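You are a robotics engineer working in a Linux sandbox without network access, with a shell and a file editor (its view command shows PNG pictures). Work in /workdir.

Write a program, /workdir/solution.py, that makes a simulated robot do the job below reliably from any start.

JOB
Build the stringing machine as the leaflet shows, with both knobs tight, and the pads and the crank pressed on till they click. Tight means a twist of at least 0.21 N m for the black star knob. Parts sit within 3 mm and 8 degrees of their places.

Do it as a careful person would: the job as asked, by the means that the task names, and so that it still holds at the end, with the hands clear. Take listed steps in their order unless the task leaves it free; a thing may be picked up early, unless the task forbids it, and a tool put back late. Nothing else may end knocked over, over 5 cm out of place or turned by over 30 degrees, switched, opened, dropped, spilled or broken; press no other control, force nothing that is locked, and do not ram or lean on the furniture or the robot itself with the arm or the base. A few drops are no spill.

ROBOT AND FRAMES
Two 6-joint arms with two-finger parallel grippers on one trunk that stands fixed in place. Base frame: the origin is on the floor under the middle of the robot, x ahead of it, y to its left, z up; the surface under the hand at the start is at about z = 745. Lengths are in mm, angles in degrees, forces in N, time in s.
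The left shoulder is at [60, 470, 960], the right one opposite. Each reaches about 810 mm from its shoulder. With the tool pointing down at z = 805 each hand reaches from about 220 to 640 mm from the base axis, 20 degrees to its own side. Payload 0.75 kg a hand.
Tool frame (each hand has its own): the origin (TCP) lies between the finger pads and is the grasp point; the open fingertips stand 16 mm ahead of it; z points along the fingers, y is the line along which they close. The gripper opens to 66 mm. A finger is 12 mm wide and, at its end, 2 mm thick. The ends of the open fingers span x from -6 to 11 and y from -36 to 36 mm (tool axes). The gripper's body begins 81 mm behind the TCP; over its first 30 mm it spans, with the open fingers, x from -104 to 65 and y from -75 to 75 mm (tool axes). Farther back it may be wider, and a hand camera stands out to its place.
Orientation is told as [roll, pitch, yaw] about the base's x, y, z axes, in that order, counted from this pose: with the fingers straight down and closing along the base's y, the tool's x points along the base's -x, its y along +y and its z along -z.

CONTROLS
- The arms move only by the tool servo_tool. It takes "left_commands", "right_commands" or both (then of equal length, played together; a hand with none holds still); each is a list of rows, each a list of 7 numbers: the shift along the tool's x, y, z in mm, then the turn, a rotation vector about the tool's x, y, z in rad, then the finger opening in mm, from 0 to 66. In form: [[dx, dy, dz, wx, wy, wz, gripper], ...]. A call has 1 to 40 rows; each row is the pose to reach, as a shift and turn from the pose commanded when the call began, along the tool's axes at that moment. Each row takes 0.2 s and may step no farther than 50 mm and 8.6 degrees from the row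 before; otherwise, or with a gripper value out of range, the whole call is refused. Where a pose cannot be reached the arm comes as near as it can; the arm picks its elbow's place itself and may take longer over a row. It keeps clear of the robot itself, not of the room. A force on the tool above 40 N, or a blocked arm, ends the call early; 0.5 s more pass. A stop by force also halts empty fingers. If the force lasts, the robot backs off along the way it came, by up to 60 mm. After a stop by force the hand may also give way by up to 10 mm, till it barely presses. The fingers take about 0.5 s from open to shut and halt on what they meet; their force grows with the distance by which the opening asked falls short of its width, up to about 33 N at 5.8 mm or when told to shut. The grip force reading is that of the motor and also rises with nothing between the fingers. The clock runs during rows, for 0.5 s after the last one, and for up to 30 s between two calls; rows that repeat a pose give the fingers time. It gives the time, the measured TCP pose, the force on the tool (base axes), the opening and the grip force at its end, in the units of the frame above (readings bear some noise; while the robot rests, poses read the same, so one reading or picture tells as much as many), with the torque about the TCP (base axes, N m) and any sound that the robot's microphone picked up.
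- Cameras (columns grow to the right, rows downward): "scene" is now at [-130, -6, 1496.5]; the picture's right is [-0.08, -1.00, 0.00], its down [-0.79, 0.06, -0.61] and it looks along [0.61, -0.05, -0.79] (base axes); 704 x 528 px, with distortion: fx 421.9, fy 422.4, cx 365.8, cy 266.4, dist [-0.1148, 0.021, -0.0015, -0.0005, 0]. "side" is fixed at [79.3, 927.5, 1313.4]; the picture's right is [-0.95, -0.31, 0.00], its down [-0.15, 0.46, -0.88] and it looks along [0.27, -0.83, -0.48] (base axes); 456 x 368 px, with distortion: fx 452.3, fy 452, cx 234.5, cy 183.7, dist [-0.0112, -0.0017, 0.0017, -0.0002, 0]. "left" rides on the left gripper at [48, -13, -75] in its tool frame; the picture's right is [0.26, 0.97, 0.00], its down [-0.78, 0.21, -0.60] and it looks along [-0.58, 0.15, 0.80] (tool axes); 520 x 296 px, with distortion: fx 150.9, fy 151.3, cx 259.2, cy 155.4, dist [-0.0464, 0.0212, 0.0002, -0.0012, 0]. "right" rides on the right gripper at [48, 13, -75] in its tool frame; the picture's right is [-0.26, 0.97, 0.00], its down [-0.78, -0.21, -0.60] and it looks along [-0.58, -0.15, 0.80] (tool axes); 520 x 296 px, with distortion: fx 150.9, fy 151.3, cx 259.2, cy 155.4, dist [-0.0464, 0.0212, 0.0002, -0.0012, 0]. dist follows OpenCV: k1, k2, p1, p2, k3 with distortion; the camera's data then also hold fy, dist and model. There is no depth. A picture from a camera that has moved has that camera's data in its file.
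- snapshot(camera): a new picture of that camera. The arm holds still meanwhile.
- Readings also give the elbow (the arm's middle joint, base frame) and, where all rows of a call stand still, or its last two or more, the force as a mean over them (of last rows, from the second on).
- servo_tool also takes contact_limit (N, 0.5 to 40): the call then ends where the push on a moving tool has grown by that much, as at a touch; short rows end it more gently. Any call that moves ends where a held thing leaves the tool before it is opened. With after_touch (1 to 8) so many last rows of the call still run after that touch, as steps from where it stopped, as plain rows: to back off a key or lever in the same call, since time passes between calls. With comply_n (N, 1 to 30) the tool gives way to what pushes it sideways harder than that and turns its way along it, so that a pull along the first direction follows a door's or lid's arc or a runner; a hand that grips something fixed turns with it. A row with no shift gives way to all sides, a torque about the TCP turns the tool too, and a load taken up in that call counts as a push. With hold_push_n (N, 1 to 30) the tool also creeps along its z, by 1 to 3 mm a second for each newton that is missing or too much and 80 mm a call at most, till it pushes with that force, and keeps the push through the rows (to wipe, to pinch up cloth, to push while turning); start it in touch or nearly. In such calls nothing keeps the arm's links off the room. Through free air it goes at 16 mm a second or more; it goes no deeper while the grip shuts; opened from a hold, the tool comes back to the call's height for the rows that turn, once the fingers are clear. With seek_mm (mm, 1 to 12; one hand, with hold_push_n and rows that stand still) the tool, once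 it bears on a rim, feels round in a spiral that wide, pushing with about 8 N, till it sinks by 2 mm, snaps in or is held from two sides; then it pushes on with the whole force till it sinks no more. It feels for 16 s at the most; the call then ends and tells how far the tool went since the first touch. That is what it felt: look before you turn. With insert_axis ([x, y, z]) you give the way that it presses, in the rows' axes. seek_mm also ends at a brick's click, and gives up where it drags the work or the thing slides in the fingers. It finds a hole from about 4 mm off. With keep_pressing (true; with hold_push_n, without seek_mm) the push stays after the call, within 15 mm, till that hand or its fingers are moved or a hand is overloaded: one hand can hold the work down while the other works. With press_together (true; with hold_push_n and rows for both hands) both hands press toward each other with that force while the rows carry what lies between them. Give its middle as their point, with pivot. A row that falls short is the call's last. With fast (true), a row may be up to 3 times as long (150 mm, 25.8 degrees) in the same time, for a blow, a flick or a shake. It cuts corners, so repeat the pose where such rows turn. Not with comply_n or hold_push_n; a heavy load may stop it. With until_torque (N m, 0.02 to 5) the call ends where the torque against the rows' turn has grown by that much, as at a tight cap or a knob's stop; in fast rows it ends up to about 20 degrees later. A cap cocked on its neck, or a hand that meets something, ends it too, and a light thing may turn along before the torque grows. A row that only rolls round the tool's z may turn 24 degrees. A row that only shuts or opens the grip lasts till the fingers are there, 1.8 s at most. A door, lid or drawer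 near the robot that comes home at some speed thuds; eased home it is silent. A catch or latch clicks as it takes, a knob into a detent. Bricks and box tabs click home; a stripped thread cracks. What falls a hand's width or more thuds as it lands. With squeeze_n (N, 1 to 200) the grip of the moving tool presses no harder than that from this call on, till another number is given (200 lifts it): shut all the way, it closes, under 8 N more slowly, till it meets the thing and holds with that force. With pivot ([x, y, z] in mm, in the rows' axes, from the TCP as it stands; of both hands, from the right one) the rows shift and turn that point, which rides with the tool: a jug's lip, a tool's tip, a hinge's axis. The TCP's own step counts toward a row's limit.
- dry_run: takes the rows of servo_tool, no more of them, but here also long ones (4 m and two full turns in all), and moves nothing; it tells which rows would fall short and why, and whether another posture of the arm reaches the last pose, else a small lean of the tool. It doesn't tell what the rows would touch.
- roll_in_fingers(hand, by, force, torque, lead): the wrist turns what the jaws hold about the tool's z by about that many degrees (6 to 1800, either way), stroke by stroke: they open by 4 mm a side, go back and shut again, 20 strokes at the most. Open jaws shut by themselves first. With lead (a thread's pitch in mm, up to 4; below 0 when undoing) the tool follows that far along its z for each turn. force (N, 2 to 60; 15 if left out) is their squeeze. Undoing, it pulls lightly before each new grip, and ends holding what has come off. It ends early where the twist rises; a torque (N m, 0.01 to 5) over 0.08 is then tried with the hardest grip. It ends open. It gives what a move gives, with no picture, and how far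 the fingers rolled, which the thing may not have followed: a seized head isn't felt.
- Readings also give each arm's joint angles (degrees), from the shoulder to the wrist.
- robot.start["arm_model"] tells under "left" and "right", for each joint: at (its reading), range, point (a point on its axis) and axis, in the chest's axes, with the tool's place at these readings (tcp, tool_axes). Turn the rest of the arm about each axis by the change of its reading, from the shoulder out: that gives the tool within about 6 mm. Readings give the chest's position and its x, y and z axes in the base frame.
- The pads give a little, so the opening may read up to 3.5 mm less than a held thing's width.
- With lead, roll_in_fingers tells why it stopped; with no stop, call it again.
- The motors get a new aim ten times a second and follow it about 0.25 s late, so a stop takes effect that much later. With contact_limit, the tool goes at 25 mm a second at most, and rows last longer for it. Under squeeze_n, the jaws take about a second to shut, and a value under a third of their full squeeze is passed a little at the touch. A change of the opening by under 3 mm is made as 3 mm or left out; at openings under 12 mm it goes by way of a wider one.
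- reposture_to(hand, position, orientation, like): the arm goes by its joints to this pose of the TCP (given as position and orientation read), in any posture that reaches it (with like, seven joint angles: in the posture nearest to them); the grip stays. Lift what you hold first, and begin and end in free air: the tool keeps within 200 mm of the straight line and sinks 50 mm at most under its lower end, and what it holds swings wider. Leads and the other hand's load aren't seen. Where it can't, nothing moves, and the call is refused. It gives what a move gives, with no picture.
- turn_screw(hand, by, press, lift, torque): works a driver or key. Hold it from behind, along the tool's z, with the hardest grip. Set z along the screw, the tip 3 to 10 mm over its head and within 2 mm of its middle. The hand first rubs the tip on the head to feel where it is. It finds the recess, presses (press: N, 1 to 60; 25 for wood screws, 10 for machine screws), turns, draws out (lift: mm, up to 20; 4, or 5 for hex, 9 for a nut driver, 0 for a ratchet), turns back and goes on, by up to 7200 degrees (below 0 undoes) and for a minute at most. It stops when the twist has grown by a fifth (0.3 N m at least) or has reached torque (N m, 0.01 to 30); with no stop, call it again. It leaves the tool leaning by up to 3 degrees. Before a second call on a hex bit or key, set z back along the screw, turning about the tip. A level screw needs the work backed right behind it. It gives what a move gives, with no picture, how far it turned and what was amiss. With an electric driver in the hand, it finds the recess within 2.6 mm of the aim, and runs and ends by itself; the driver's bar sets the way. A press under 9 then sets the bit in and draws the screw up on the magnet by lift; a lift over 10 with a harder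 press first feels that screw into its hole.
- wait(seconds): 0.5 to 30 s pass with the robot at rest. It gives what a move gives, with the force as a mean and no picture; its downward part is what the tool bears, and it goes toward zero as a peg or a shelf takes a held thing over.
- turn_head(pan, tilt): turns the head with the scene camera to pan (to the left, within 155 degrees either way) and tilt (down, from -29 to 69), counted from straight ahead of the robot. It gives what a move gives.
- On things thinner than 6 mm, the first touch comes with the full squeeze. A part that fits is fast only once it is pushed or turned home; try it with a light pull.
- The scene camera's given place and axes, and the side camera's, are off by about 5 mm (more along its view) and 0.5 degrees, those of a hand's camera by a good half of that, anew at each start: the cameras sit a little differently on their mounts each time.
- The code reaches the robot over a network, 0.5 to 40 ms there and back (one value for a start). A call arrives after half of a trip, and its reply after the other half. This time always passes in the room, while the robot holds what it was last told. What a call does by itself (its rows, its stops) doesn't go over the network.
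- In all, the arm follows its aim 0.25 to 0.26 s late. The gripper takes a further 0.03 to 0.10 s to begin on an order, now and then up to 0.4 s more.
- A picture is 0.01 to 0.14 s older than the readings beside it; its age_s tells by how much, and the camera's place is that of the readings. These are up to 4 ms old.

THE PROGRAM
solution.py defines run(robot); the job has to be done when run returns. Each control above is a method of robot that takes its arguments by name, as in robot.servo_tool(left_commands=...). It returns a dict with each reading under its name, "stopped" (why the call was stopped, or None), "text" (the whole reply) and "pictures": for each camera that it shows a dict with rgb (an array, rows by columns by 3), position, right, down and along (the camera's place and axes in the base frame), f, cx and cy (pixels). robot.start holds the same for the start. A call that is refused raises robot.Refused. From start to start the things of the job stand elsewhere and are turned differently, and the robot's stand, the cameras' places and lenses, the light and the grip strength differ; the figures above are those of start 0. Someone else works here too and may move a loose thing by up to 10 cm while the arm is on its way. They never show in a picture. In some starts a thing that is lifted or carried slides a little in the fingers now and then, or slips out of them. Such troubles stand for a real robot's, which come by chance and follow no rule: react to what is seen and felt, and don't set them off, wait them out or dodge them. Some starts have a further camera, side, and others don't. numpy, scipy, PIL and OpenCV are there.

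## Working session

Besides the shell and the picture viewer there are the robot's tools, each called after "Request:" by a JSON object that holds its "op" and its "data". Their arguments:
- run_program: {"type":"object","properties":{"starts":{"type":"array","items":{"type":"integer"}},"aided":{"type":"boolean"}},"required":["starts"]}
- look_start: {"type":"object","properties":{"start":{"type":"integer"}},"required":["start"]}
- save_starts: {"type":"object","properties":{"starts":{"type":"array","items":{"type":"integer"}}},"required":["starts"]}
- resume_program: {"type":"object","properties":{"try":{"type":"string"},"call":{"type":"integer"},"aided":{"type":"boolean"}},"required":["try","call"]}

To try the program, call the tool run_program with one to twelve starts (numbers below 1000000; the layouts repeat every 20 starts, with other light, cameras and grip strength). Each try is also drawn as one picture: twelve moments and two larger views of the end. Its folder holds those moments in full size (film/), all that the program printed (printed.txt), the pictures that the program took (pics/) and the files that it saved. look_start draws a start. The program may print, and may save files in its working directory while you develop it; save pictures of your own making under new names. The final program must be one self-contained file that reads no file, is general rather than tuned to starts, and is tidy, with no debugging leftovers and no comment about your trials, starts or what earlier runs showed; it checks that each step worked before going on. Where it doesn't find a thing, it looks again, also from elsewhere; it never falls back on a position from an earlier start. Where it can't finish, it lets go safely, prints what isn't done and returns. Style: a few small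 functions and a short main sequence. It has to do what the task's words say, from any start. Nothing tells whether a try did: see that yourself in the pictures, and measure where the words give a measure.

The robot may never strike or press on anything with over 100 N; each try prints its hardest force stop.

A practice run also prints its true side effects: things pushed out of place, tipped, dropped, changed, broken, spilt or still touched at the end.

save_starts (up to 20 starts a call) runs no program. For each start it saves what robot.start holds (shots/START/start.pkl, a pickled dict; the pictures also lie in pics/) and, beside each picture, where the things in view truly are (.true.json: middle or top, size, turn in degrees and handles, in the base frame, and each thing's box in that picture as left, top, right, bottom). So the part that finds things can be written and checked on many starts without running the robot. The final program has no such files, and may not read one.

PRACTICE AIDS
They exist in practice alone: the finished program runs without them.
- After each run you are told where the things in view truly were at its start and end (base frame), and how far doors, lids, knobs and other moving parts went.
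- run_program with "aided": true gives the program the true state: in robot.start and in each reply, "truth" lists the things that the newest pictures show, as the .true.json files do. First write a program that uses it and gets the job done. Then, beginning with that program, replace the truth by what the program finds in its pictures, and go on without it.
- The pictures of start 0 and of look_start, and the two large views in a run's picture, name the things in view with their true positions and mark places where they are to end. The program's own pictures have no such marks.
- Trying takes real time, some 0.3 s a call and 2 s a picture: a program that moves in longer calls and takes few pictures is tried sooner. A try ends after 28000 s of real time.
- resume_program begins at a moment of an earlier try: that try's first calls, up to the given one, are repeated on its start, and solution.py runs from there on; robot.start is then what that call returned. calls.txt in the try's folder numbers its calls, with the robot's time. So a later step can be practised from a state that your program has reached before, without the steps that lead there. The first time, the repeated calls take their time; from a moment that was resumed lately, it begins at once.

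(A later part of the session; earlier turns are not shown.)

Request:
{"op": "run_program", "data": {"starts": [0]}}

```text
start 0: the program ran to its end; ended at 30 s after 34 calls; force stops 0; side effects: none; picture: runs/003_start0/film.png
truly, at the start (base frame, mm): white bearing ring middle [398.0, 371.0, 760.0], turned -71.0 degrees; turntable bar middle [269.0, -31.0, 786.0], turned 95.0 degrees; yellow lock pin middle [268.0, 383.0, 775.0], turned 95.0 degrees; black tower middle [405.0, 284.0, 776.0], turned 18.0 degrees; support fork middle [558.0, 400.0, 765.0], turned 74.0 degrees; black tower middle [396.0, -413.0, 776.0], turned 90.0 degrees; support fork middle [564.0, -386.0, 765.0], turned -140.0 degrees; toothed wheel middle [276.0, -266.0, 759.0], turned 161.0 degrees; green string drum middle [386.0, -274.0, 771.0], turned 90.0 degrees; black star knob middle [230.0, 297.0, 759.0], turned 100.0 degrees; red side pad middle [303.0, 334.0, 764.0], turned 141.0 degrees; red side pad middle [357.0, 455.0, 764.0], turned 106.0 degrees; black star knob middle [391.0, -345.0, 765.0], turned 90.0 degrees; red side pad middle [383.0, -464.0, 755.0], turned -12.0 degrees; red side pad middle [264.0, -373.0, 764.0], turned -9.0 degrees; winding crank middle [324.0, -379.0, 774.0], turned -90.0 degrees
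truly, at the end (base frame, mm): white bearing ring middle [398.0, 371.0, 760.0], turned -71.0 degrees; turntable bar middle [269.0, -31.0, 786.0], turned 95.0 degrees; yellow lock pin middle [268.0, 383.0, 775.0], turned 95.0 degrees; black tower middle [405.0, 284.0, 776.0], turned 18.0 degrees; support fork middle [558.0, 400.0, 765.0], turned 74.0 degrees; black tower middle [396.0, -413.0, 776.0], turned 90.0 degrees; support fork middle [564.0, -386.0, 765.0], turned -140.0 degrees; toothed wheel middle [276.0, -266.0, 759.0], turned 161.0 degrees; green string drum middle [386.0, -274.0, 771.0], turned 90.0 degrees; black star knob middle [230.0, 297.0, 759.0], turned 100.0 degrees; red side pad middle [303.0, 334.0, 764.0], turned 141.0 degrees; red side pad middle [357.0, 455.0, 764.0], turned 106.0 degrees; black star knob middle [391.0, -345.0, 765.0], turned 90.0 degrees; red side pad middle [383.0, -464.0, 755.0], turned -12.0 degrees; red side pad middle [264.0, -373.0, 764.0], turned -9.0 degrees; winding crank middle [324.0, -379.0, 774.0], turned -90.0 degrees
 -9] 0.31408071517944336 []
t: 27.3
left_position: [543.4, -16.1, 847.8]
left_orientation: [1.3, -48.5, -9.7]
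left_contact_force: [14.0, -18.9, -3.8]
left_ft_torque: [0.15, 0.13, 0.06]
left_finger_gap: 65.9
left_grasp_force: 0.1
left_joint angles: [54.2, 58.2, 0.0, 48.7, -48.2, 46.5, 71.0]
left_elbow: [227.1, 238.1, 1067.9]
right_position: [350.1, -398.7, 999.3]
right_orientation: [0.4, 0.2, -0.1]
right_contact_force: [3.4, 0.6, -0.3]
right_ft_torque: [0.02, 0.02, -0.1]
right_finger_gap: 65.9
right_grasp_force: 0.1
right_joint angles: [13.5, -10.0, 0.0, 112.9, 0.5, 77.3, 13.5]
right_elbow: [65.9, -468.0, 1266.0]
left joints allow a turn about the tool's z of: [240.0, -100.0]
chest position: [0.3, 0.1, 960.2]
chest axes: [[1.0, 0.0, 0.0], [0.0, 1.0, 0.0], [0.0, 0.0, 1.0]]
head pan, tilt: [-0.1, 35.1]
go [ 579.2 -130.   815. ] [0, -50, -9] 0.2777576446533203 []
t: 28.4
left_position: [511.5, -21.3, 796.0]
left_orientation: [-1.0, -50.1, -7.9]
left_contact_force: [2.5, -3.3, 2.5]
left_ft_torque: [0.13, 0.06, 0.1]
left_finger_gap: 65.9
left_grasp_force: 0.2
left_joint angles: [57.2, 59.3, 0.0, 58.0, -59.5, 41.4, 88.1]
left_elbow: [216.3, 228.0, 1062.1]
right_position: [350.1, -398.8, 999.3]
right_orientation: [0.4, 0.1, -0.1]
right_contact_force: [3.0, 1.6, -0.2]
right_ft_torque: [-0.05, 0.04, -0.04]
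right_finger_gap: 65.9
right_grasp_force: 0.2
right_joint angles: [13.5, -10.0, 0.0, 112.9, 0.5, 77.2, 13.5]
right_elbow: [66.0, -469.0, 1266.2]
left joints allow a turn about the tool's z of: [260.0, -80.0]
chest position: [0.3, 0.1, 960.2]
chest axes: [[1.0, 0.0, 0.0], [0.0, 1.0, 0.0], [0.0, 0.0, 1.0]]
head pan, tilt: [-0.1, 35.1]
go [ 579.2 -130.   950. ] [0, -50, -9] 0.34209728240966797 []
t: 30.0
left_position: [508.1, -16.8, 904.0]
left_orientation: [1.7, -48.6, -10.2]
left_contact_force: [-0.7, 1.3, -6.2]
left_ft_torque: [-0.1, -0.09, -0.07]
left_finger_gap: 65.9
left_grasp_force: 0.0
left_joint angles: [57.2, 48.6, 0.0, 56.3, -48.0, 50.0, 71.6]
left_elbow: [203.0, 247.9, 1113.9]
right_position: [350.1, -398.8, 999.4]
right_orientation: [0.4, 0.1, -0.1]
right_contact_force: [2.1, 2.3, 0.6]
right_ft_torque: [-0.06, 0.08, -0.08]
right_finger_gap: 65.9
right_grasp_force: 0.1
right_joint angles: [13.5, -10.0, 0.0, 112.9, 0.5, 77.2, 13.5]
right_elbow: [66.0, -469.0, 1266.2]
left joints allow a turn about the tool's z of: [240.0, -100.0]
chest position: [0.3, 0.1, 960.2]
chest axes: [[1.0, 0.0, 0.0], [0.0, 1.0, 0.0], [0.0, 0.0, 1.0]]
head pan, tilt: [-0.1, 35.1]
```

```bash
cd /workdir; ls -R runs/003_start0; head -70 runs/003_start0/printed.txt; cat runs/003_start0/calls.txt | head -20; grep -A2 "^go" runs/003_start0/printed.txt | grep -v "^t:" | paste - - - 
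```

```text
runs/003_start0:
calls.txt
film
film.png
pics
printed.txt
solution.py

runs/003_start0/film:
00_0s.png
01_5s.png
02_5s.png
03_6s.png
04_12s.png
05_12s.png
06_17s.png
07_17s.png
08_22s.png
09_28s.png
10_28s.png
11_30s.png

runs/003_start0/pics:
000_left.json
000_left.png
000_right.json
000_right.png
000_scene.json
000_scene.png
000_side.json
000_side.png
003_scene.json
003_scene.png
005_scene.json
005_scene.png
008_left.json
008_left.png
011_left.json
011_left.png
013_left.json
013_left.png
016_left.json
016_left.png
019_left.json
019_left.png
021_left.json
021_left.png
024_left.json
024_left.png
027_left.json
027_left.png
029_left.json
029_left.png
032_left.json
032_left.png
034_left.json
034_left.png
037_left.json
037_left.png
/workdir/runs/003_start0 3.13.15 (main, Aug  5 2026, 12:25:43) [GCC 15.3.0] 2 ['Refused', '__class__', '__delattr__', '__dict__', '__dir__', '__doc__', '__eq__', '__firstlineno__', '__format__', '__ge__', '__getattr__', '__getattribute__', '__getstate__', '__gt__', '__hash__', '__init__', '__init_subclass__', '__le__', '__lt__', '__module__', '__ne__', '__new__', '__reduce__', '__reduce_ex__', '__repr__', '__setattr__', '__sizeof__', '__static_attributes__', '__str__', '__subclasshook__', '__weakref__', '_answer', '_n', 'start']
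go [ 350. -400. 1000.] [0, 0, 0] 0.5517115592956543 []
t: 2.1
left_position: [273.5, 93.7, 1055.0]
left_orientation: [1.2, 0.7, -0.2]
left_contact_force: [-1.2, 2.0, -2.2]
left_ft_torque: [-0.1, -0.09, 0.03]
left_finger_gap: 65.9
left_grasp_force: 0.2
left_joint angles: [60.4, 15.7, 0.0, 70.1, 0.0, 95.6, 60.2]
left_elbow: [127.9, 350.0, 1233.0]
right_position: [352.3, -397.9, 999.9]
right_orientation: [0.3, 0.4, -0.2]
right_contact_force: [6.9, 2.3, 2.4]
right_ft_torque: [-0.08, 0.08, -0.11]
right_finger_gap: 65.9
right_grasp_force: 0.0
right_joint angles: [13.6, -9.4, 0.0, 112.2, 0.4, 77.7, 13.7]
right_elbow: [68.9, -468.0, 1265.8]
right joints allow a turn about the tool's z of: [160.0, -180.0]
chest position: [0.3, 0.1, 960.2]
chest axes: [[1.0, 0.0, 0.0], [0.0, 1.0, 0.0], [0.0, 0.0, 1.0]]
head pan, tilt: [-4.4, 52.1]
go [ 350.  400. 1000.] [0, 0, 0] 0.6542203426361084 []
t: 4.9
left_position: [350.1, 398.0, 997.0]
left_orientation: [-0.6, 0.5, 0.3]
left_contact_force: [8.4, -2.4, 1.6]
left_ft_torque: [0.11, 0.11, 0.14]
left_finger_gap: 65.9
left_grasp_force: 0.0
left_joint angles: [13.5, -9.7, 0.0, 113.0, 0.7, 77.1, 13.6]
left_elbow: [68.1, 468.2, 1266.0]
right_position: [351.8, -397.9, 999.6]
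right_orientation: [0.3, 0.5, -0.1]
right_contact_force: [7.0, 2.4, 1.5]
right_ft_torque: [-0.1, 0.06, -0.1]
right_finger_gap: 65.9
right_grasp_force: 0.0
right_joint angles: [13.6, -9.5, 0.0, 112.3, 0.4, 77.6, 13.6]
right_elbow: [68.9, -468.0, 1265.8]
left joints allow a turn about the tool's z of: [180.0, -160.0]
chest position: [0.3, 0.1, 960.2]
chest axes: [[1.0, 0.0, 0.0], [0.0, 1.0, 0.0], [0.0, 0.0, 1.0]]
head pan, tilt: [-4.4, 52.1]
0.5239040851593018 taken dict_keys(['stopped', 'text', 'taken', 'pictures'])
go [ 500.  150. 1000.] [0, -40, 0] 0.6952264308929443 []
t: 8.7
left_position: [496.7, 153.3, 997.8]
left_orientation: [0.2, -39.0, 0.2]
left_contact_force: [-7.4, 8.4, -1.7]
left_ft_torque: [0.17, 0.15, 0.05]
left_finger_gap: 65.9
left_grasp_force: 0.0
left_joint angles: [45.6, 18.9, 0.0, 84.9, -34.8, 52.4, 61.6]
left_elbow: [167.0, 360.0, 1225.0]
right_position: [351.2, -398.0, 999.9]
right_orientation: [0.4, 0.1, -0.1]
right_contact_force: [6.6, 3.1, 1.7]
right_ft_torque: [-0.1, 0.08, -0.1]
right_finger_gap: 65.9
right_grasp_force: 0.0
right_joint angles: [13.6, -9.8, 0.0, 112.6, 0.4, 77.3, 13.5]
right_elbow: [67.0, -467.9, 1266.1]
left joints allow a turn about the tool's z of: [230.0, -110.0]
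chest position: [0.3, 0.1, 960.2]
chest axes: [[1.0, 0.0, 0.0], [0.0, 1.0, 0.0], [0.0, 0.0, 1.0]]
head pan, tilt: [-0.1, 35.1]
go [692.4 140.  970. ] [0, -50, -9] 0.5686159133911133 []
t: 10.8
1 2.1 s servo_tool
2 4.9 s servo_tool
3 4.9 s snapshot
4 6.1 s turn_head
5 6.1 s snapshot
6 8.7 s servo_tool
7 10.8 s servo_tool
8 10.8 s snapshot
9 11.9 s servo_tool
10 11.9 s snapshot
11 13.1 s servo_tool
12 13.1 s snapshot
13 14.6 s servo_tool
14 16.0 s servo_tool
15 16.0 s snapshot
16 17.2 s servo_tool
17 17.2 s snapshot
18 18.3 s servo_tool
19 18.4 s snapshot
20 19.9 s servo_tool
go [ 350. -400. 1000.] [0, 0, 0] 0.5517115592956543 []	left_position: [273.5, 93.7, 1055.0]	--
go [ 350.  400. 1000.] [0, 0, 0] 0.6542203426361084 []	left_position: [350.1, 398.0, 997.0]	--
go [ 500.  150. 1000.] [0, -40, 0] 0.6952264308929443 []	left_position: [496.7, 153.3, 997.8]	--
go [692.4 140.  970. ] [0, -50, -9] 0.5686159133911133 []	left_position: [693.3, 139.5, 966.5]	--
go [657.4 140.  890. ] [0, -50, -9] 0.33065342903137207 []	left_position: [657.7, 139.2, 873.1]	--
go [622.4 140.  815. ] [0, -50, -9] 0.28724050521850586 []	left_position: [624.3, 137.4, 820.8]	--
go [622.4 140.  950. ] [0, -50, -9] 0.3511080741882324 []	left_position: [619.6, 139.9, 930.2]	--
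go [678.  50. 970.] [0, -50, -9] 0.3413693904876709 []	left_position: [665.3, 70.4, 964.5]	--
go [643.  50. 890.] [0, -50, -9] 0.27935242652893066 []	left_position: [629.6, 69.4, 867.5]	--
go [608.  50. 815.] [0, -50, -9] 0.31075406074523926 []	left_position: [594.9, 68.3, 810.0]	--
go [608.  50. 950.] [0, -50, -9] 0.354001522064209 []	left_position: [591.5, 70.8, 925.3]	--
go [663.6 -40.  970. ] [0, -50, -9] 0.30249953269958496 []	left_position: [624.1, 22.7, 952.4]	--
go [628.6 -40.  890. ] [0, -50, -9] 0.36184215545654297 []	left_position: [588.5, 22.3, 858.4]	--
go [593.6 -40.  815. ] [0, -50, -9] 0.2855050563812256 []	left_position: [556.2, 19.0, 806.0]	--
go [593.6 -40.  950. ] [0, -50, -9] 0.3878192901611328 []	left_position: [551.9, 23.7, 915.8]	--
go [ 649.2 -130.   970. ] [0, -50, -9] 0.26804590225219727 []	left_position: [582.2, -17.7, 945.8]	--
go [ 614.2 -130.   890. ] [0, -50, -9] 0.31408071517944336 []	left_position: [543.4, -16.1, 847.8]	--
go [ 579.2 -130.   815. ] [0, -50, -9] 0.2777576446533203 []	left_position: [511.5, -21.3, 796.0]	--
go [ 579.2 -130.   950. ] [0, -50, -9] 0.34209728240966797 []	left_position: [508.1, -16.8, 904.0]	
```

View /workdir/runs/003_start0/film.png

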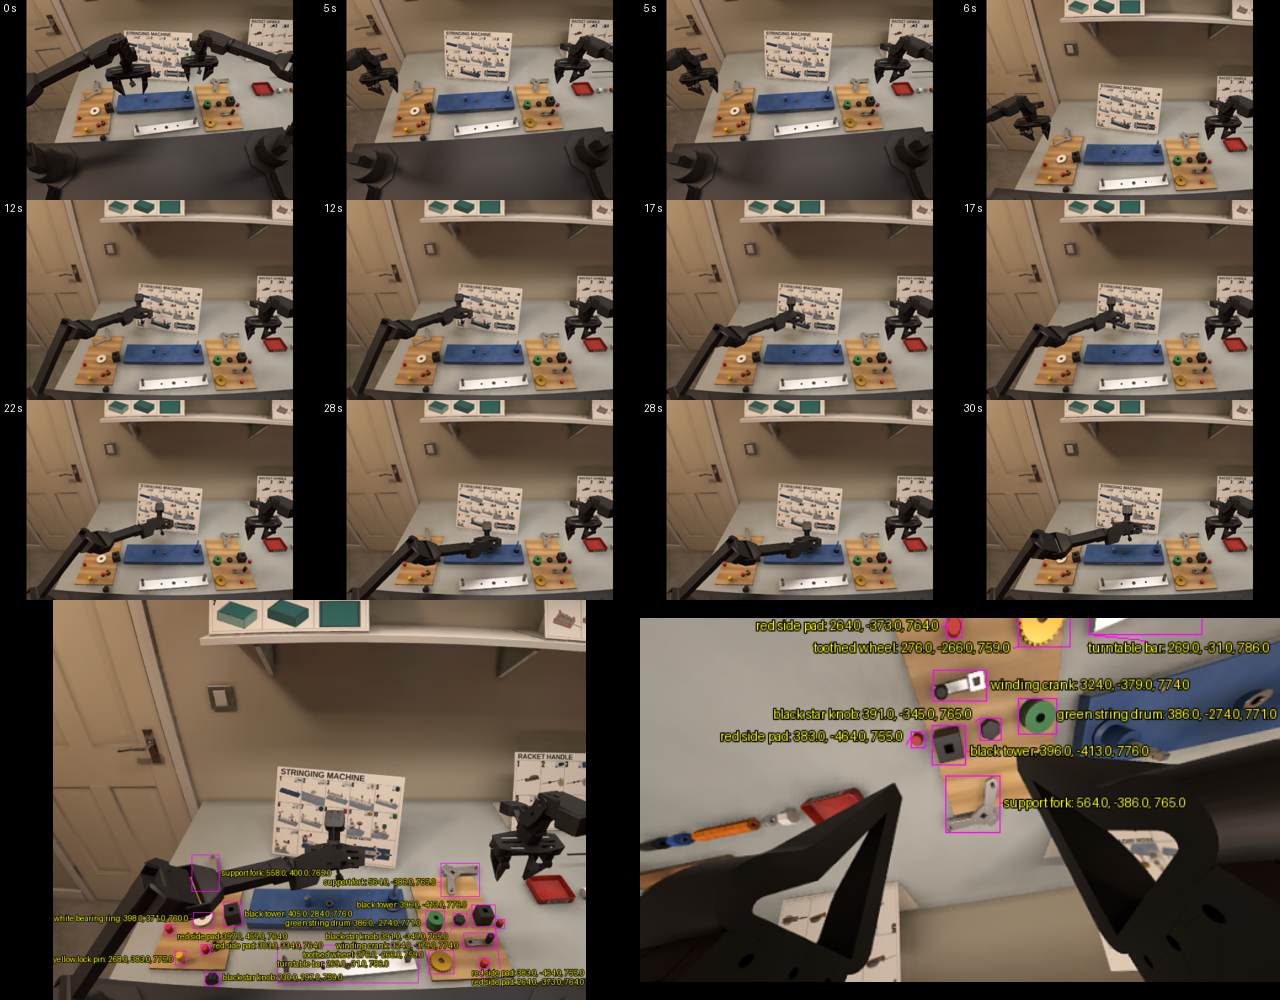

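```bash
cd /workdir; python3 -c "
import cv2,glob,numpy as np
f=sorted(glob.glob('runs/003_start0/pics/0*_left.png'))[1:]
ims=[cv2.resize(cv2.imread(x)[::-1,::-1],None,fx=1.5,fy=1.5,interpolation=cv2.INTER_CUBIC) for x in f]
cv2.imwrite('v/a.png',np.hstack([np.vstack(ims[0:3]),np.vstack(ims[3:6])]))
cv2.imwrite('v/b.png',np.hstack([np.vstack(ims[6:9]),np.vstack(ims[9:12])]))
im=cv2.imread('runs/003_start0/pics/003_scene.png')
cv2.imwrite('v/c.png',cv2.resize(im[70:230,245:450],None,fx=6,fy=6,interpolation=cv2.INTER_CUBIC))
"
```

```text
(no output)
```

View /workdir/v/a.png

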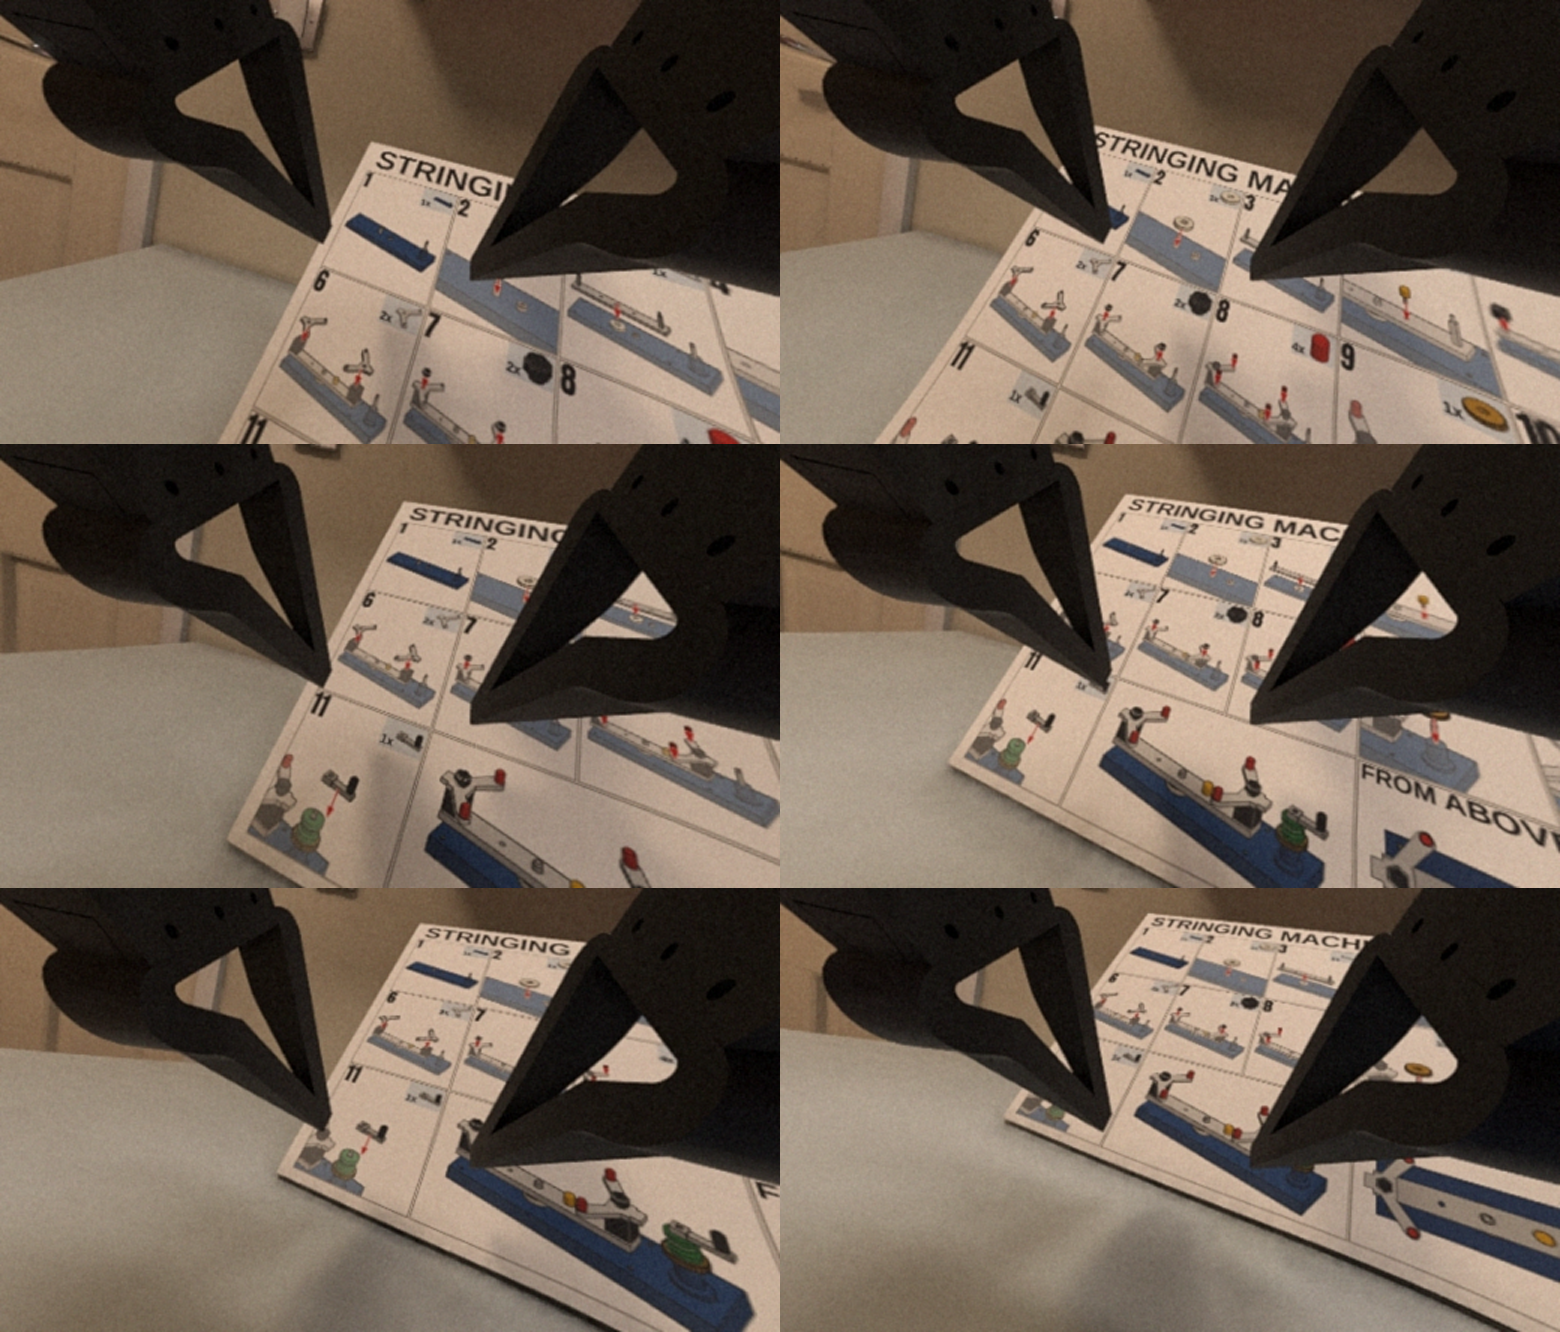

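View /workdir/v/c.png

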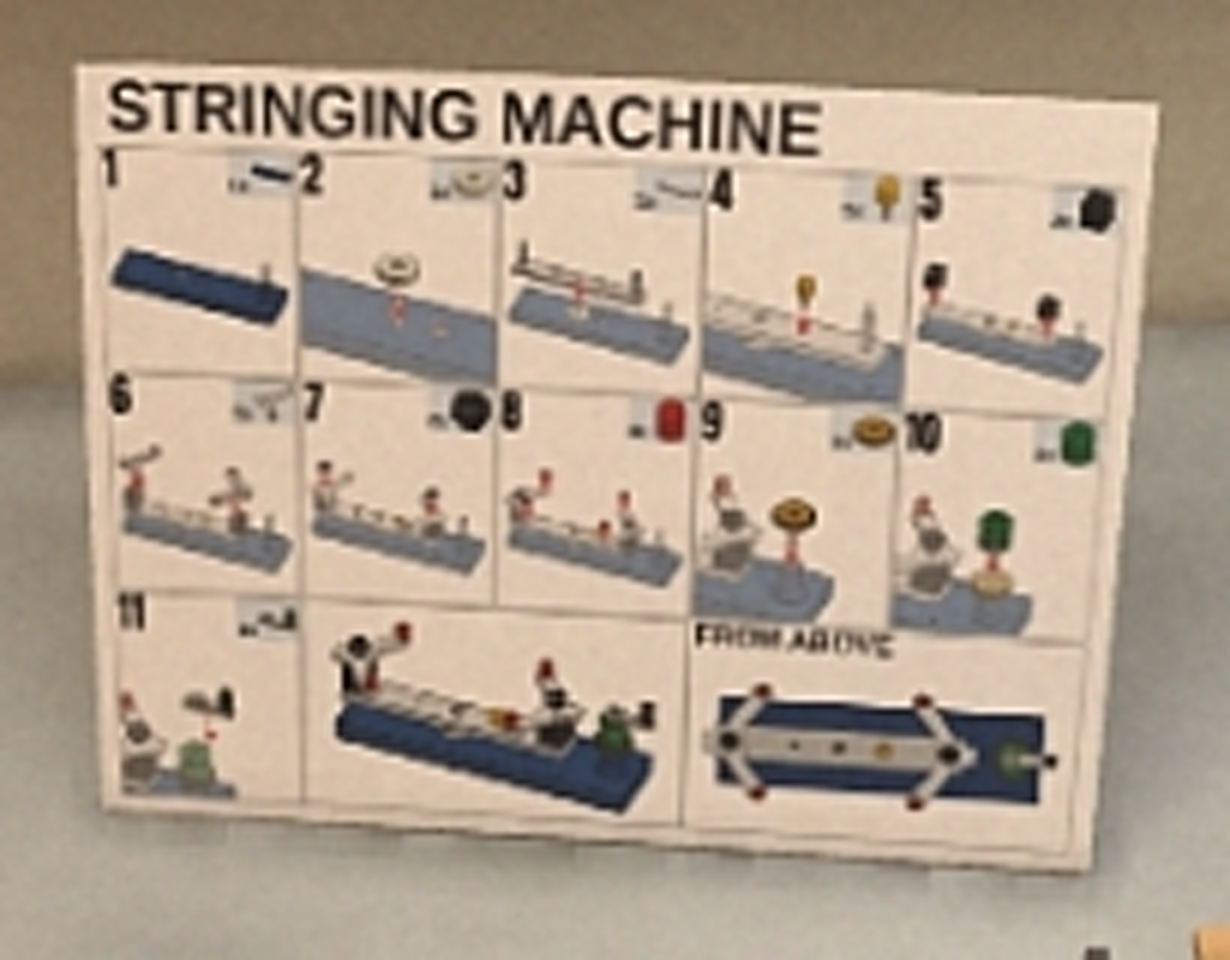

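```bash
cd /workdir
cat > dev.py <<'E'
import numpy as np, cv2, time, os, pickle, sys
from scipy.spatial.transform import Rotation as Rot
np.set_printoptions(precision=1,suppress=True,linewidth=160)
R0=np.diag([-1.,1,-1])
def rot(o): return Rot.from_euler('xyz',o,degrees=True).as_matrix()@R0
LOG=[]
class Arm:
    def __init__(s,robot,h):
        s.r=robot;s.h=h;s.p=np.array(robot.start[h+'_position']);s.R=rot(robot.start[h+'_orientation']);s.g=66;s.last=robot.start
    def go(s,p,o,g=None,hold=2,step=30,**k):
        R=rot(o) if np.size(o)==3 else o; p=np.array(p,float)
        if g is not None:s.g=g
        d=s.R.T@(p-s.p); w=Rot.from_matrix(s.R.T@R).as_rotvec()
        n=int(max(1,np.ceil(np.linalg.norm(d)/step),np.ceil(np.linalg.norm(w)/0.13)))
        rows=[list(d*(i+1)/n)+list(w*(i+1)/n)+[s.g] for i in range(n)]
        rows+=[rows[-1]]*hold
        r=s.r.servo_tool(**{s.h+'_commands':rows},**k)
        s.p=p;s.R=R;s.last=r
        e=np.array(r[s.h+'_position'])-p
        ew=np.degrees(Rot.from_matrix(rot(r[s.h+'_orientation'])@R.T).as_rotvec())
        print(s.h,'t',r['t'],'go',p,'err',e,ew,'F',r[s.h+'_contact_force'],'gap',r[s.h+'_finger_gap'],r['stopped'] or '', [l for l in r['text'].split('\n') if not l.startswith(('t:','left','right','chest','head'))] or '')
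        return r
    def snap(s,tag=''):
        r=s.r.snapshot(camera=s.h)
        LOG.append(dict(tag=tag,hand=s.h,pic=r['pictures'][s.h],read={k:v for k,v in s.last.items() if k not in('pictures',)},cmd=(s.p,s.R)))
def dump(): pickle.dump(LOG,open('log.pkl','wb'))
E
cat dev.py > solution.py; cat >> solution.py <<'E'
def look(A,tag,P,yaw,pitch,dist=105,back=0):
    R=rot([0,pitch,yaw])
    sg=-1 if A.h=='left' else 1
    cam=np.array([48,13*sg,-75.]); d=np.array([-0.42,-0.13*sg,0.9]); d/=np.linalg.norm(d)
    p=np.array(P)-R@(cam+d*dist)
    A.go(p,R,hold=4); A.snap(tag)
def run(robot):
    L=Arm(robot,'left');R=Arm(robot,'right')
    R.go([350,-400,1000],[0,0,0])
    L.go([350,400,1000],[0,0,0])
    for n,P in (('ring',[398,371,766]),('tower',[405,284,799]),('fork',[558,400,776]),('pad',[357,455,774]),('pin',[268,383,796]),('holder',[310,310,780]),('knob',[230,297,773]),('pivot',[440,60,815]),('barL',[256,118,827]),('barC',[269,-10,770])):
        L.go([P[0],P[1],900],[0,0,0])
        for yaw,pitch in ((0,0),(-60,-10),(50,-10)):
            if P[1]<200: yaw-=50;pitch-=10
            look(L,n,P,yaw,pitch,125)
        L.go([P[0],P[1],900],[0,0,0])
    L.go([350,400,1000],[0,0,0])
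    for n,P in (('wheel',[276,-266,764]),('drum',[386,-274,788]),('crank',[324,-379,790]),('knob',[391,-345,790]),('fork',[564,-386,776]),('spindle',[440,-190,850]),('bush',[440,0,800]),('barR',[282,-180,827])):
        R.go([P[0],P[1],930],[0,0,0])
        for yaw,pitch in ((0,0),(-50,-10),(60,-10)):
            if P[1]>-200: yaw+=50;pitch-=10
            look(R,n,P,yaw,pitch,125)
        R.go([P[0],P[1],930],[0,0,0])
    R.go([500,-200,950],[0,-30,0])
    for x,y,z in ((600,-170,880),(610,-100,880),(640,-170,960),(640,-100,960)):
        R.go([x,y,z],[0,-50,0]);R.snap('leaf')
    R.go([500,-200,950],[0,-30,0])
    for g in (66,54,44,32,22,12,0):
        R.go([500,-200,950],[0,-30,0],g=g,hold=5);R.snap('gap%d'%g)
    dump()
E
```

```text
(no output)
```

Request:
{"op": "run_program", "data": {"starts": [0]}}

```text
start 0: the program ran to its end; ended at 288 s after 171 calls; force stops 1, the hardest at 52 N; side effects: none; picture: runs/004_start0/film.png
truly, at the start (base frame, mm): white bearing ring middle [398.0, 371.0, 760.0], turned -71.0 degrees; turntable bar middle [269.0, -31.0, 786.0], turned 95.0 degrees; yellow lock pin middle [268.0, 383.0, 775.0], turned 95.0 degrees; black tower middle [405.0, 284.0, 776.0], turned 18.0 degrees; support fork middle [558.0, 400.0, 765.0], turned 74.0 degrees; black tower middle [396.0, -413.0, 776.0], turned 90.0 degrees; support fork middle [564.0, -386.0, 765.0], turned -140.0 degrees; toothed wheel middle [276.0, -266.0, 759.0], turned 161.0 degrees; green string drum middle [386.0, -274.0, 771.0], turned 90.0 degrees; black star knob middle [230.0, 297.0, 759.0], turned 100.0 degrees; red side pad middle [303.0, 334.0, 764.0], turned 141.0 degrees; red side pad middle [357.0, 455.0, 764.0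], turned 106.0 degrees; black star knob middle [391.0, -345.0, 765.0], turned 90.0 degrees; red side pad middle [383.0, -464.0, 755.0], turned -12.0 degrees; red side pad middle [264.0, -373.0, 764.0], turned -9.0 degrees; winding crank middle [324.0, -379.0, 774.0], turned -90.0 degrees
truly, at the end (base frame, mm): white bearing ring middle [398.0, 371.0, 760.0], turned -71.0 degrees; turntable bar middle [269.0, -31.0, 786.0], turned 95.0 degrees; yellow lock pin middle [268.0, 383.0, 775.0], turned 95.0 degrees; black tower middle [405.0, 284.0, 776.0], turned 18.0 degrees; support fork middle [558.0, 400.0, 765.0], turned 74.0 degrees; black tower middle [396.0, -413.0, 776.0], turned 90.0 degrees; support fork middle [564.0, -386.0, 765.0], turned -140.0 degrees; toothed wheel middle [276.0, -266.0, 759.0], turned 161.0 degrees; green string drum middle [386.0, -274.0, 771.0], turned 90.0 degrees; black star knob middle [230.0, 297.0, 759.0], turned 100.0 degrees; red side pad middle [303.0, 334.0, 764.0], turned 141.0 degrees; red side pad middle [357.0, 455.0, 764.0], turned 106.0 degrees; black star knob middle [391.0, -345.0, 765.0], turned 90.0 degrees; red side pad middle [383.0, -464.0, 755.0], turned -12.0 degrees; red side pad middle [264.0, -373.0, 764.0], turned -9.0 degrees; winding crank middle [324.0, -379.0, 774.0], turned -90.0 degrees
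2  863. ] err [  1.  -31.3   4. ] [ 0.2 -0.3  0.2] F [0.2, 2.8, 3.0] gap 65.9  ['stops so far: 1, the hardest at 52 N']
right t 254.8 go [ 265.1 -176.8  860.6] err [  1.4 -37.1   0.8] [-0.4 -0.1 -0.1] F [-1.9, -7.2, 1.0] gap 65.9  ['stops so far: 1, the hardest at 52 N']
right t 259.1 go [ 284.8 -197.   860.6] err [ -1.9 -34.6   1.1] [-0.1 -0.   0.2] F [-5.7, -4.3, 1.0] gap 65.9  ['stops so far: 1, the hardest at 52 N']
right t 263.1 go [ 282. -180.  930.] err [  0.1 -35.4   1. ] [-0.2 -0.2 -0.1] F [-3.4, -5.3, -0.2] gap 65.9  ['stops so far: 1, the hardest at 52 N']
right t 265.6 go [ 500. -200.  950.] err [ -4.6 -33.1   0.1] [0.1 0.5 0.1] F [-7.7, -5.8, -0.1] gap 65.9  ['stops so far: 1, the hardest at 52 N']
right t 267.5 go [ 600. -170.  880.] err [ -4.9 -32.2  -0.5] [0.1 0.5 0.3] F [-7.1, -4.9, 1.9] gap 65.9  ['stops so far: 1, the hardest at 52 N']
right t 269.1 go [ 610. -100.  880.] err [ -1.2 -34.1  -0.6] [ 0.1  0.4 -0.1] F [-11.0, -9.0, 2.3] gap 65.9  ['stops so far: 1, the hardest at 52 N']
right t 270.8 go [ 640. -170.  960.] err [ -1.1 -31.8 -16. ] [-0.3  1.3 -0. ] F [7.8, 5.1, -3.3] gap 65.9  ['stops so far: 1, the hardest at 52 N']
right t 272.3 go [ 640. -100.  960.] err [ -1.5 -35.6  -1.8] [ 0.1  0.6 -0.1] F [-13.7, -10.0, -1.5] gap 65.9  ['stops so far: 1, the hardest at 52 N']
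right t 274.5 go [ 500. -200.  950.] err [ -1.  -29.   -7.5] [-0.2  0.5  0.1] F [9.2, 6.8, -0.4] gap 65.9  ['stops so far: 1, the hardest at 52 N']
right t 276.2 go [ 500. -200.  950.] err [ -1.1 -29.3  -7.5] [-0.2  0.5  0. ] F [8.2, 7.2, -0.6] gap 65.9  ['stops so far: 1, the hardest at 52 N']
right t 278.1 go [ 500. -200.  950.] err [ -1.2 -29.5  -7.4] [-0.2  0.5  0. ] F [6.2, 5.6, -2.5] gap 54.1  ['stops so far: 1, the hardest at 52 N']
right t 280.1 go [ 500. -200.  950.] err [ -1.2 -29.9  -7.3] [-0.2  0.6  0.1] F [6.6, 6.5, -3.0] gap 44.2  ['stops so far: 1, the hardest at 52 N']
right t 281.8 go [ 500. -200.  950.] err [ -1.3 -30.1  -7.3] [-0.2  0.6  0.1] F [7.3, 5.1, -1.8] gap 32.0  ['stops so far: 1, the hardest at 52 N']
right t 283.8 go [ 500. -200.  950.] err [ -1.7 -30.6  -7. ] [-0.3  0.6  0.1] F [5.9, 5.2, -1.6] gap 22.1  ['stops so far: 1, the hardest at 52 N']
right t 285.7 go [ 500. -200.  950.] err [ -1.8 -30.9  -6.9] [-0.3  0.6 -0. ] F [5.2, 3.7, -2.4] gap 12.2  ['stops so far: 1, the hardest at 52 N']
right t 287.6 go [ 500. -200.  950.] err [ -1.9 -31.3  -7. ] [-0.3  0.7 -0.1] F [4.8, 3.5, -2.2] gap 0.0  ['stops so far: 1, the hardest at 52 N']
```

```bash
cd /workdir; cut -c1-200 runs/004_start0/printed.txt | sed "s/\['stops so far.*//" | head -100 | awk 'NR<=62 || NR>82' | sed 's/  */ /g; s/gap 65.9//' 
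```

```text
right t 2.5 go [ 350. -400. 1000.] err [ 1.9 2. -0.7] [ 0.3 0.4 -0. ] F [8.1, 3.0, 1.9]  
left t 5.7 go [ 350. 400. 1000.] err [ 0.2 -2.3 -2.7] [-0.6 0.5 0.2] F [8.1, -2.3, 3.6]  
left t 7.4 go [398. 371. 900.] err [-3.8 1.1 -0.1] [-0.6 0.6 0.1] F [-7.1, 3.0, 1.5]  
left t 9.5 go [393.6 367.8 803.3] err [ 3.1 -2.8 3.2] [-0.9 -0.3 0.2] F [1.8, -0.2, 4.0]  
left t 12.7 go [389.8 378.8 802. ] err [-0.4 -5.4 -3.4] [-1.1 0.6 -0.1] F [7.8, -2.3, -4.6]  
left t 17.0 go [393.5 360.6 802. ] err [-1.6 -1. 0.1] [-0.9 0.5 -0.3] F [-6.5, 4.2, 1.8]  
left t 19.4 go [398. 371. 900.] err [-5.3 -3.1 -6.9] [-0.7 1.6 -0.1] F [-0.3, -0.6, -6.3]  
left t 20.9 go [405. 284. 900.] err [-4.3 -0.7 0.3] [-0.7 0.6 -0.1] F [-8.5, 4.8, -1.7]  
left t 22.8 go [400.6 280.8 836.3] err [ 2.2 -4.4 4.7] [-1. -0.2 -0. ] F [1.4, -0.3, 3.4]  
left t 25.9 go [396.8 291.8 835. ] err [-1.6 -5. -3.2] [-0.6 0.7 0. ] F [8.6, -4.8, -4.4]  
left t 30.3 go [400.5 273.6 835. ] err [-2.5 0.5 0.1] [-0.6 0.4 0.1] F [-6.3, 6.2, 1.7]  
left t 32.6 go [405. 284. 900.] err [-5.8 -1. -8.4] [-0.3 1.5 -0.1] F [0.3, -1.3, -4.8]  
left t 34.9 go [558. 400. 900.] err [-3.7 -3.7 -1. ] [-0.8 0.7 0.2] F [-14.9, 1.7, -1.4]  
left t 36.9 go [553.6 396.8 813.3] err [ 2.2 -3.1 2. ] [-0.9 -0.2 0.2] F [2.5, 0.8, 3.7]  
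left t 40.0 go [549.8 407.8 812. ] err [ -3. -6.6 -11.6] [-1. 1.3 0.3] F [13.3, -1.4, -2.9]  
left t 44.3 go [553.5 389.6 812. ] err [-3.2 -1.8 -3.2] [-1.2 0.6 0.2] F [-9.5, 4.6, 1.8]  
left t 46.7 go [558. 400. 900.] err [ -5.2 -3.7 -16.7] [-0.8 2. 0. ] F [-0.6, -0.2, -4.9]  
left t 49.0 go [357. 455. 900.] err [ 0.6 -4.7 -2.6] [-1.2 0.5 -0.1] F [8.1, -0.4, -0.9]  
left t 50.9 go [352.6 451.8 811.3] err [ 2. -2.4 1.6] [-1.2 -0.4 0.4] F [1.7, 0.7, 3.2]  
left t 54.1 go [348.8 462.8 810. ] err [ 1.1 -6.9 -2.5] [-1.3 0.2 -0. ] F [7.5, -0.8, -4.7]  
left t 58.4 go [352.5 444.6 810. ] err [-3.2 -3.4 -1.2] [-1.2 0.1 -0. ] F [-6.9, 3.1, 1.5]  
left t 60.8 go [357. 455. 900.] err [-6.5 -3.5 -7.1] [-1.1 1.2 0. ] F [-0.9, -1.4, -6.0]  
left t 62.5 go [268. 383. 900.] err [ 1.8 -1.6 0.2] [-1.1 -0.1 0.1] F [7.1, -1.7, -0.5]  
left t 64.4 go [263.6 379.8 833.3] err [ 2.6 -2.4 2.6] [-1.2 -0.7 -0. ] F [1.1, -0.1, 4.9]  
left t 67.5 go [259.8 390.8 832. ] err [ 0.4 -5. 0.3] [-0.9 0. -0.2] F [6.7, -3.6, -2.6]  
left t 71.9 go [263.5 372.6 832. ] err [-1.7 0.2 0.6] [-1. -0.1 0.2] F [-4.0, 3.3, 0.6]  
left t 74.2 go [268. 383. 900.] err [-4.1 -1. -4.3] [-0.7 0.7 -0.2] F [-0.6, -0.6, -5.5]  
left t 75.8 go [310. 310. 900.] err [-3.5 1.8 0.2] [-0.9 0.3 -0.1] F [-5.6, 4.4, -1.1]  
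left t 77.7 go [305.6 306.8 817.3] err [ 2.2 -3.9 5.8] [-1.2 -0.5 -0.2] F [2.2, -1.0, 4.2]  
left t 80.8 go [301.8 317.8 816. ] err [ 0.3 -4.2 -0.3] [-0.4 0.3 0.2] F [6.0, -5.3, -2.8]  
left t 85.2 go [305.5 299.6 816. ] err [-1.6 -0.4 2. ] [-0.8 0.1 0. ] F [-3.6, 4.1, 1.8]  
left t 87.5 go [310. 310. 900.] err [-3.5 -0.1 -3.3] [0. 1.1 0. ] F [-1.6, -0.4, -5.6]  
left t 89.0 go [230. 297. 900.] err [ 2.3 -1.6 2.7] [-0.5 0.2 0. ] F [6.2, -5.6, -0.7]  
left t 90.9 go [225.6 293.8 810.3] err [ 3.5 -2.6 4.4] [-1. -0.4 -0. ] F [1.6, -0.8, 4.0]  
left t 92.9 go [221.8 304.8 809. ] err [ 2.3 -7.5 1.2] [ 1. 2.6 17.2] F [3.6, -6.7, -3.7]  
left t 97.2 go [225.5 286.6 809. ] err [ 6.1 -1.2 1.5] [ 1.1 2.5 17.2] F [-4.6, 5.3, 0.6]  
left t 99.6 go [230. 297. 900.] err [ 4.9 -0.5 -2.4] [ 1.6 3.2 17.5] F [-0.8, 0.7, -6.5]  
left t 102.7 go [440. 60. 900.] err [ 65.9 71.6 -16.2] [ 1.3 3.4 17.5] F [-18.0, 12.5, -2.2]  
left t 105.4 go [430.6 66.2 851. ] err [ 64.7 71.6 -25.7] [ 2. 3.8 17.9] F [13.7, -9.7, -3.7]  
left t 108.6 go [442.8 77. 848.6] err [ 58. 71.9 -14.9] [ 1.5 3.4 17.7] F [-13.0, 5.8, 0.7]  
left t 112.9 go [423.1 56.8 848.6] err [ 67. 69.3 -14.8] [ 1.4 3.4 17.4] F [-9.5, 10.4, 0.5]  
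left t 114.5 go [440. 60. 900.] err [ 67.2 70.5 -16.4] [ 1.3 3.3 17.6] F [-17.2, 12.7, -1.4]  
left t 116.8 go [256. 118. 900.] err [ 62.4 14.3 -11.7] [ 1.7 3. 17.3] F [7.9, -9.5, -1.7]  
left t 119.5 go [246.6 124.2 863. ] err [59.1 10.7 -8.7] [ 1.7 2.9 18.1] F [6.6, -8.4, -3.5]  
left t 122.6 go [258.8 135. 860.6] err [51.7 13. -5. ] [ 1.1 2.8 17.3] F [1.7, -3.1, 0.4]  
left t 127.0 go [239.1 114.8 860.6] err [61.2 12.1 -4.4] [ 1.4 2.7 17.6] F [-3.5, 9.1, 0.6]  
left t 128.5 go [256. 118. 900.] err [ 58. 16.1 -12.8] [ 2.4 3.1 17.5] F [-1.9, 2.2, -4.9]  
left t 130.4 go [269. -10. 900.] err [100. 26.7 -10.2] [ 1.6 2.7 17.4] F [-8.5, 12.9, -1.6]  
left t 133.2 go [259.6 -3.8 806. ] err [ 94.5 23.4 -17.3] [ 2.1 3.2 17.9] F [7.0, -11.1, -3.2]  
left t 135.5 go [271.8 7. 803.6] err [ 65.2 34.6 -15.2] [ 8.2 6.1 28. ] F [-2.8, 3.5, 2.0]  stopped in row 10 (left hand): the force on the tool passed its limit at 52 N (the readings are
left t 139.9 go [252.1 -13.2 803.6] err [ 81.3 29.8 -14.8] [ 7.9 5.8 28.3] F [-6.9, 16.0, 1.3]  
left t 141.6 go [269. -10. 900.] err [ 86. 25.6 -23.9] [ 8.6 6.1 28.5] F [-7.9, 12.1, -2.3]  
left t 145.6 go [ 350. 400. 1000.] err [-100.1 0.5 38.5] [ 6.9 6. 28.3] F [5.7, -4.0, 3.3]  
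right t 147.7 go [ 276. -266. 930.] err [3.5 1.2 5.2] [ 0.7 -0.4 0. ] F [1.3, -0.3, 3.8]  
right t 150.0 go [ 271.6 -262.8 801.3] err [5.9 3.1 6.6] [ 0.6 -0.6 -0.1] F [2.9, 0.4, 4.4]  
right t 152.7 go [ 271.5 -255.6 800. ] err [ 1.6 -2.2 2.1] [0.2 0.1 0. ] F [-3.6, -5.8, 2.2]  
right t 157.1 go [ 267.8 -273.8 800. ] err [1.3 3.4 0.5] [0.3 0.1 0.1] F [3.6, 4.1, -4.4]  
right t 159.8 go [ 276. -266. 930.] err [-1.3 -1.4 -5.2] [-0.6 0.6 0.4] F [0.0, -1.4, -5.1]  
right t 161.5 go [ 386. -274. 930.] err [-2.5 0.1 -1.6] [0. 0.2 0. ] F [-7.1, -5.6, -1.7]  
right t 163.7 go [ 381.6 -270.8 825.3] err [4.6 0.9 4.6] [ 0.5 -0.5 0. ] F [2.5, 0.3, 3.7]  
right t 166.4 go [ 381.5 -263.6 824. ] err [-0.1 -1. 1.7] [ 0.2 0.4 -0.2] F [-5.0, -5.7, 1.9]  
right t 170.7 go [ 377.8 -281.8 824. ] err [-1.5 2.4 -1.8] [0.1 0.6 0.1] F [0.5, 2.5, -2.9]  
right t 231.2 go [ 440. -190. 930.] err [ 0.8 -2. 0.6] [-0. 0.4 0.2] F [-8.4, -8.6, -1.7]  
right t 232.9 go [440. 0. 930.] err [ -0.9 -33.5 -3.7] [-0.9 0.8 0.5] F [-4.3, -6.8, 0.5]  
right t 235.7 go [430.6 -6.2 836. ] err [ -2.1 -34.6 -12.1] [-1.1 0.9 -0.2] F [11.1, 12.7, -3.1]  
right t 238.4 go [423.1 3.2 833.6] err [ 1.1 -37.4 -1.7] [-0.4 0.3 -0. ] F [-6.4, -11.4, 0.8]  
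right t 242.7 go [442.8 -17. 833.6] err [ -3.5 -33.3 -0.4] [-0.3 0.1 -0.1] F [-11.5, -8.8, 1.6]  
right t 246.7 go [440. 0. 930.] err [ 3.8 -33.4 3.6] [ 0.2 -0.3 0.1] F [-1.3, -2.2, 1.1]  
right t 249.3 go [ 282. -180. 930.] err [ 2.8 -32.9 -1.5] [-0.4 0.2 0. ] F [6.4, 6.5, -0.6]  
right t 252.0 go [ 272.6 -186.2 863. ] err [ 1. -31.3 4. ] [ 0.2 -0.3 0.2] F [0.2, 2.8, 3.0]  
right t 254.8 go [ 265.1 -176.8 860.6] err [ 1.4 -37.1 0.8] [-0.4 -0.1 -0.1] F [-1.9, -7.2, 1.0]  
right t 259.1 go [ 284.8 -197. 860.6] err [ -1.9 -34.6 1.1] [-0.1 -0. 0.2] F [-5.7, -4.3, 1.0]  
right t 263.1 go [ 282. -180. 930.] err [ 0.1 -35.4 1. ] [-0.2 -0.2 -0.1] F [-3.4, -5.3, -0.2]  
right t 265.6 go [ 500. -200. 950.] err [ -4.6 -33.1 0.1] [0.1 0.5 0.1] F [-7.7, -5.8, -0.1]  
right t 267.5 go [ 600. -170. 880.] err [ -4.9 -32.2 -0.5] [0.1 0.5 0.3] F [-7.1, -4.9, 1.9]  
right t 269.1 go [ 610. -100. 880.] err [ -1.2 -34.1 -0.6] [ 0.1 0.4 -0.1] F [-11.0, -9.0, 2.3]  
right t 270.8 go [ 640. -170. 960.] err [ -1.1 -31.8 -16. ] [-0.3 1.3 -0. ] F [7.8, 5.1, -3.3]  
right t 272.3 go [ 640. -100. 960.] err [ -1.5 -35.6 -1.8] [ 0.1 0.6 -0.1] F [-13.7, -10.0, -1.5]  
right t 274.5 go [ 500. -200. 950.] err [ -1. -29. -7.5] [-0.2 0.5 0.1] F [9.2, 6.8, -0.4]  
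right t 276.2 go [ 500. -200. 950.] err [ -1.1 -29.3 -7.5] [-0.2 0.5 0. ] F [8.2, 7.2, -0.6]  
```

```bash
cd /workdir; python3 -c "
import cv2,pickle,numpy as np
L=pickle.load(open('runs/004_start0/log.pkl','rb'))
def t(l):
    im=l['pic']['rgb'][0:230,130:390,::-1].astype(float)
    im=(255*(im/255)**0.75).astype(np.uint8)
    im=cv2.resize(im,None,fx=2,fy=2,interpolation=cv2.INTER_CUBIC);cv2.putText(im,l['tag'],(5,20),0,.7,(0,255,0),2);return im
for k in range(6):
    cv2.imwrite(f'v/p{k}.png',np.vstack([np.hstack([t(l) for l in L[9*k+3*j:9*k+3*j+3]]) for j in range(3)]))
"
```

```text
(no output)
```

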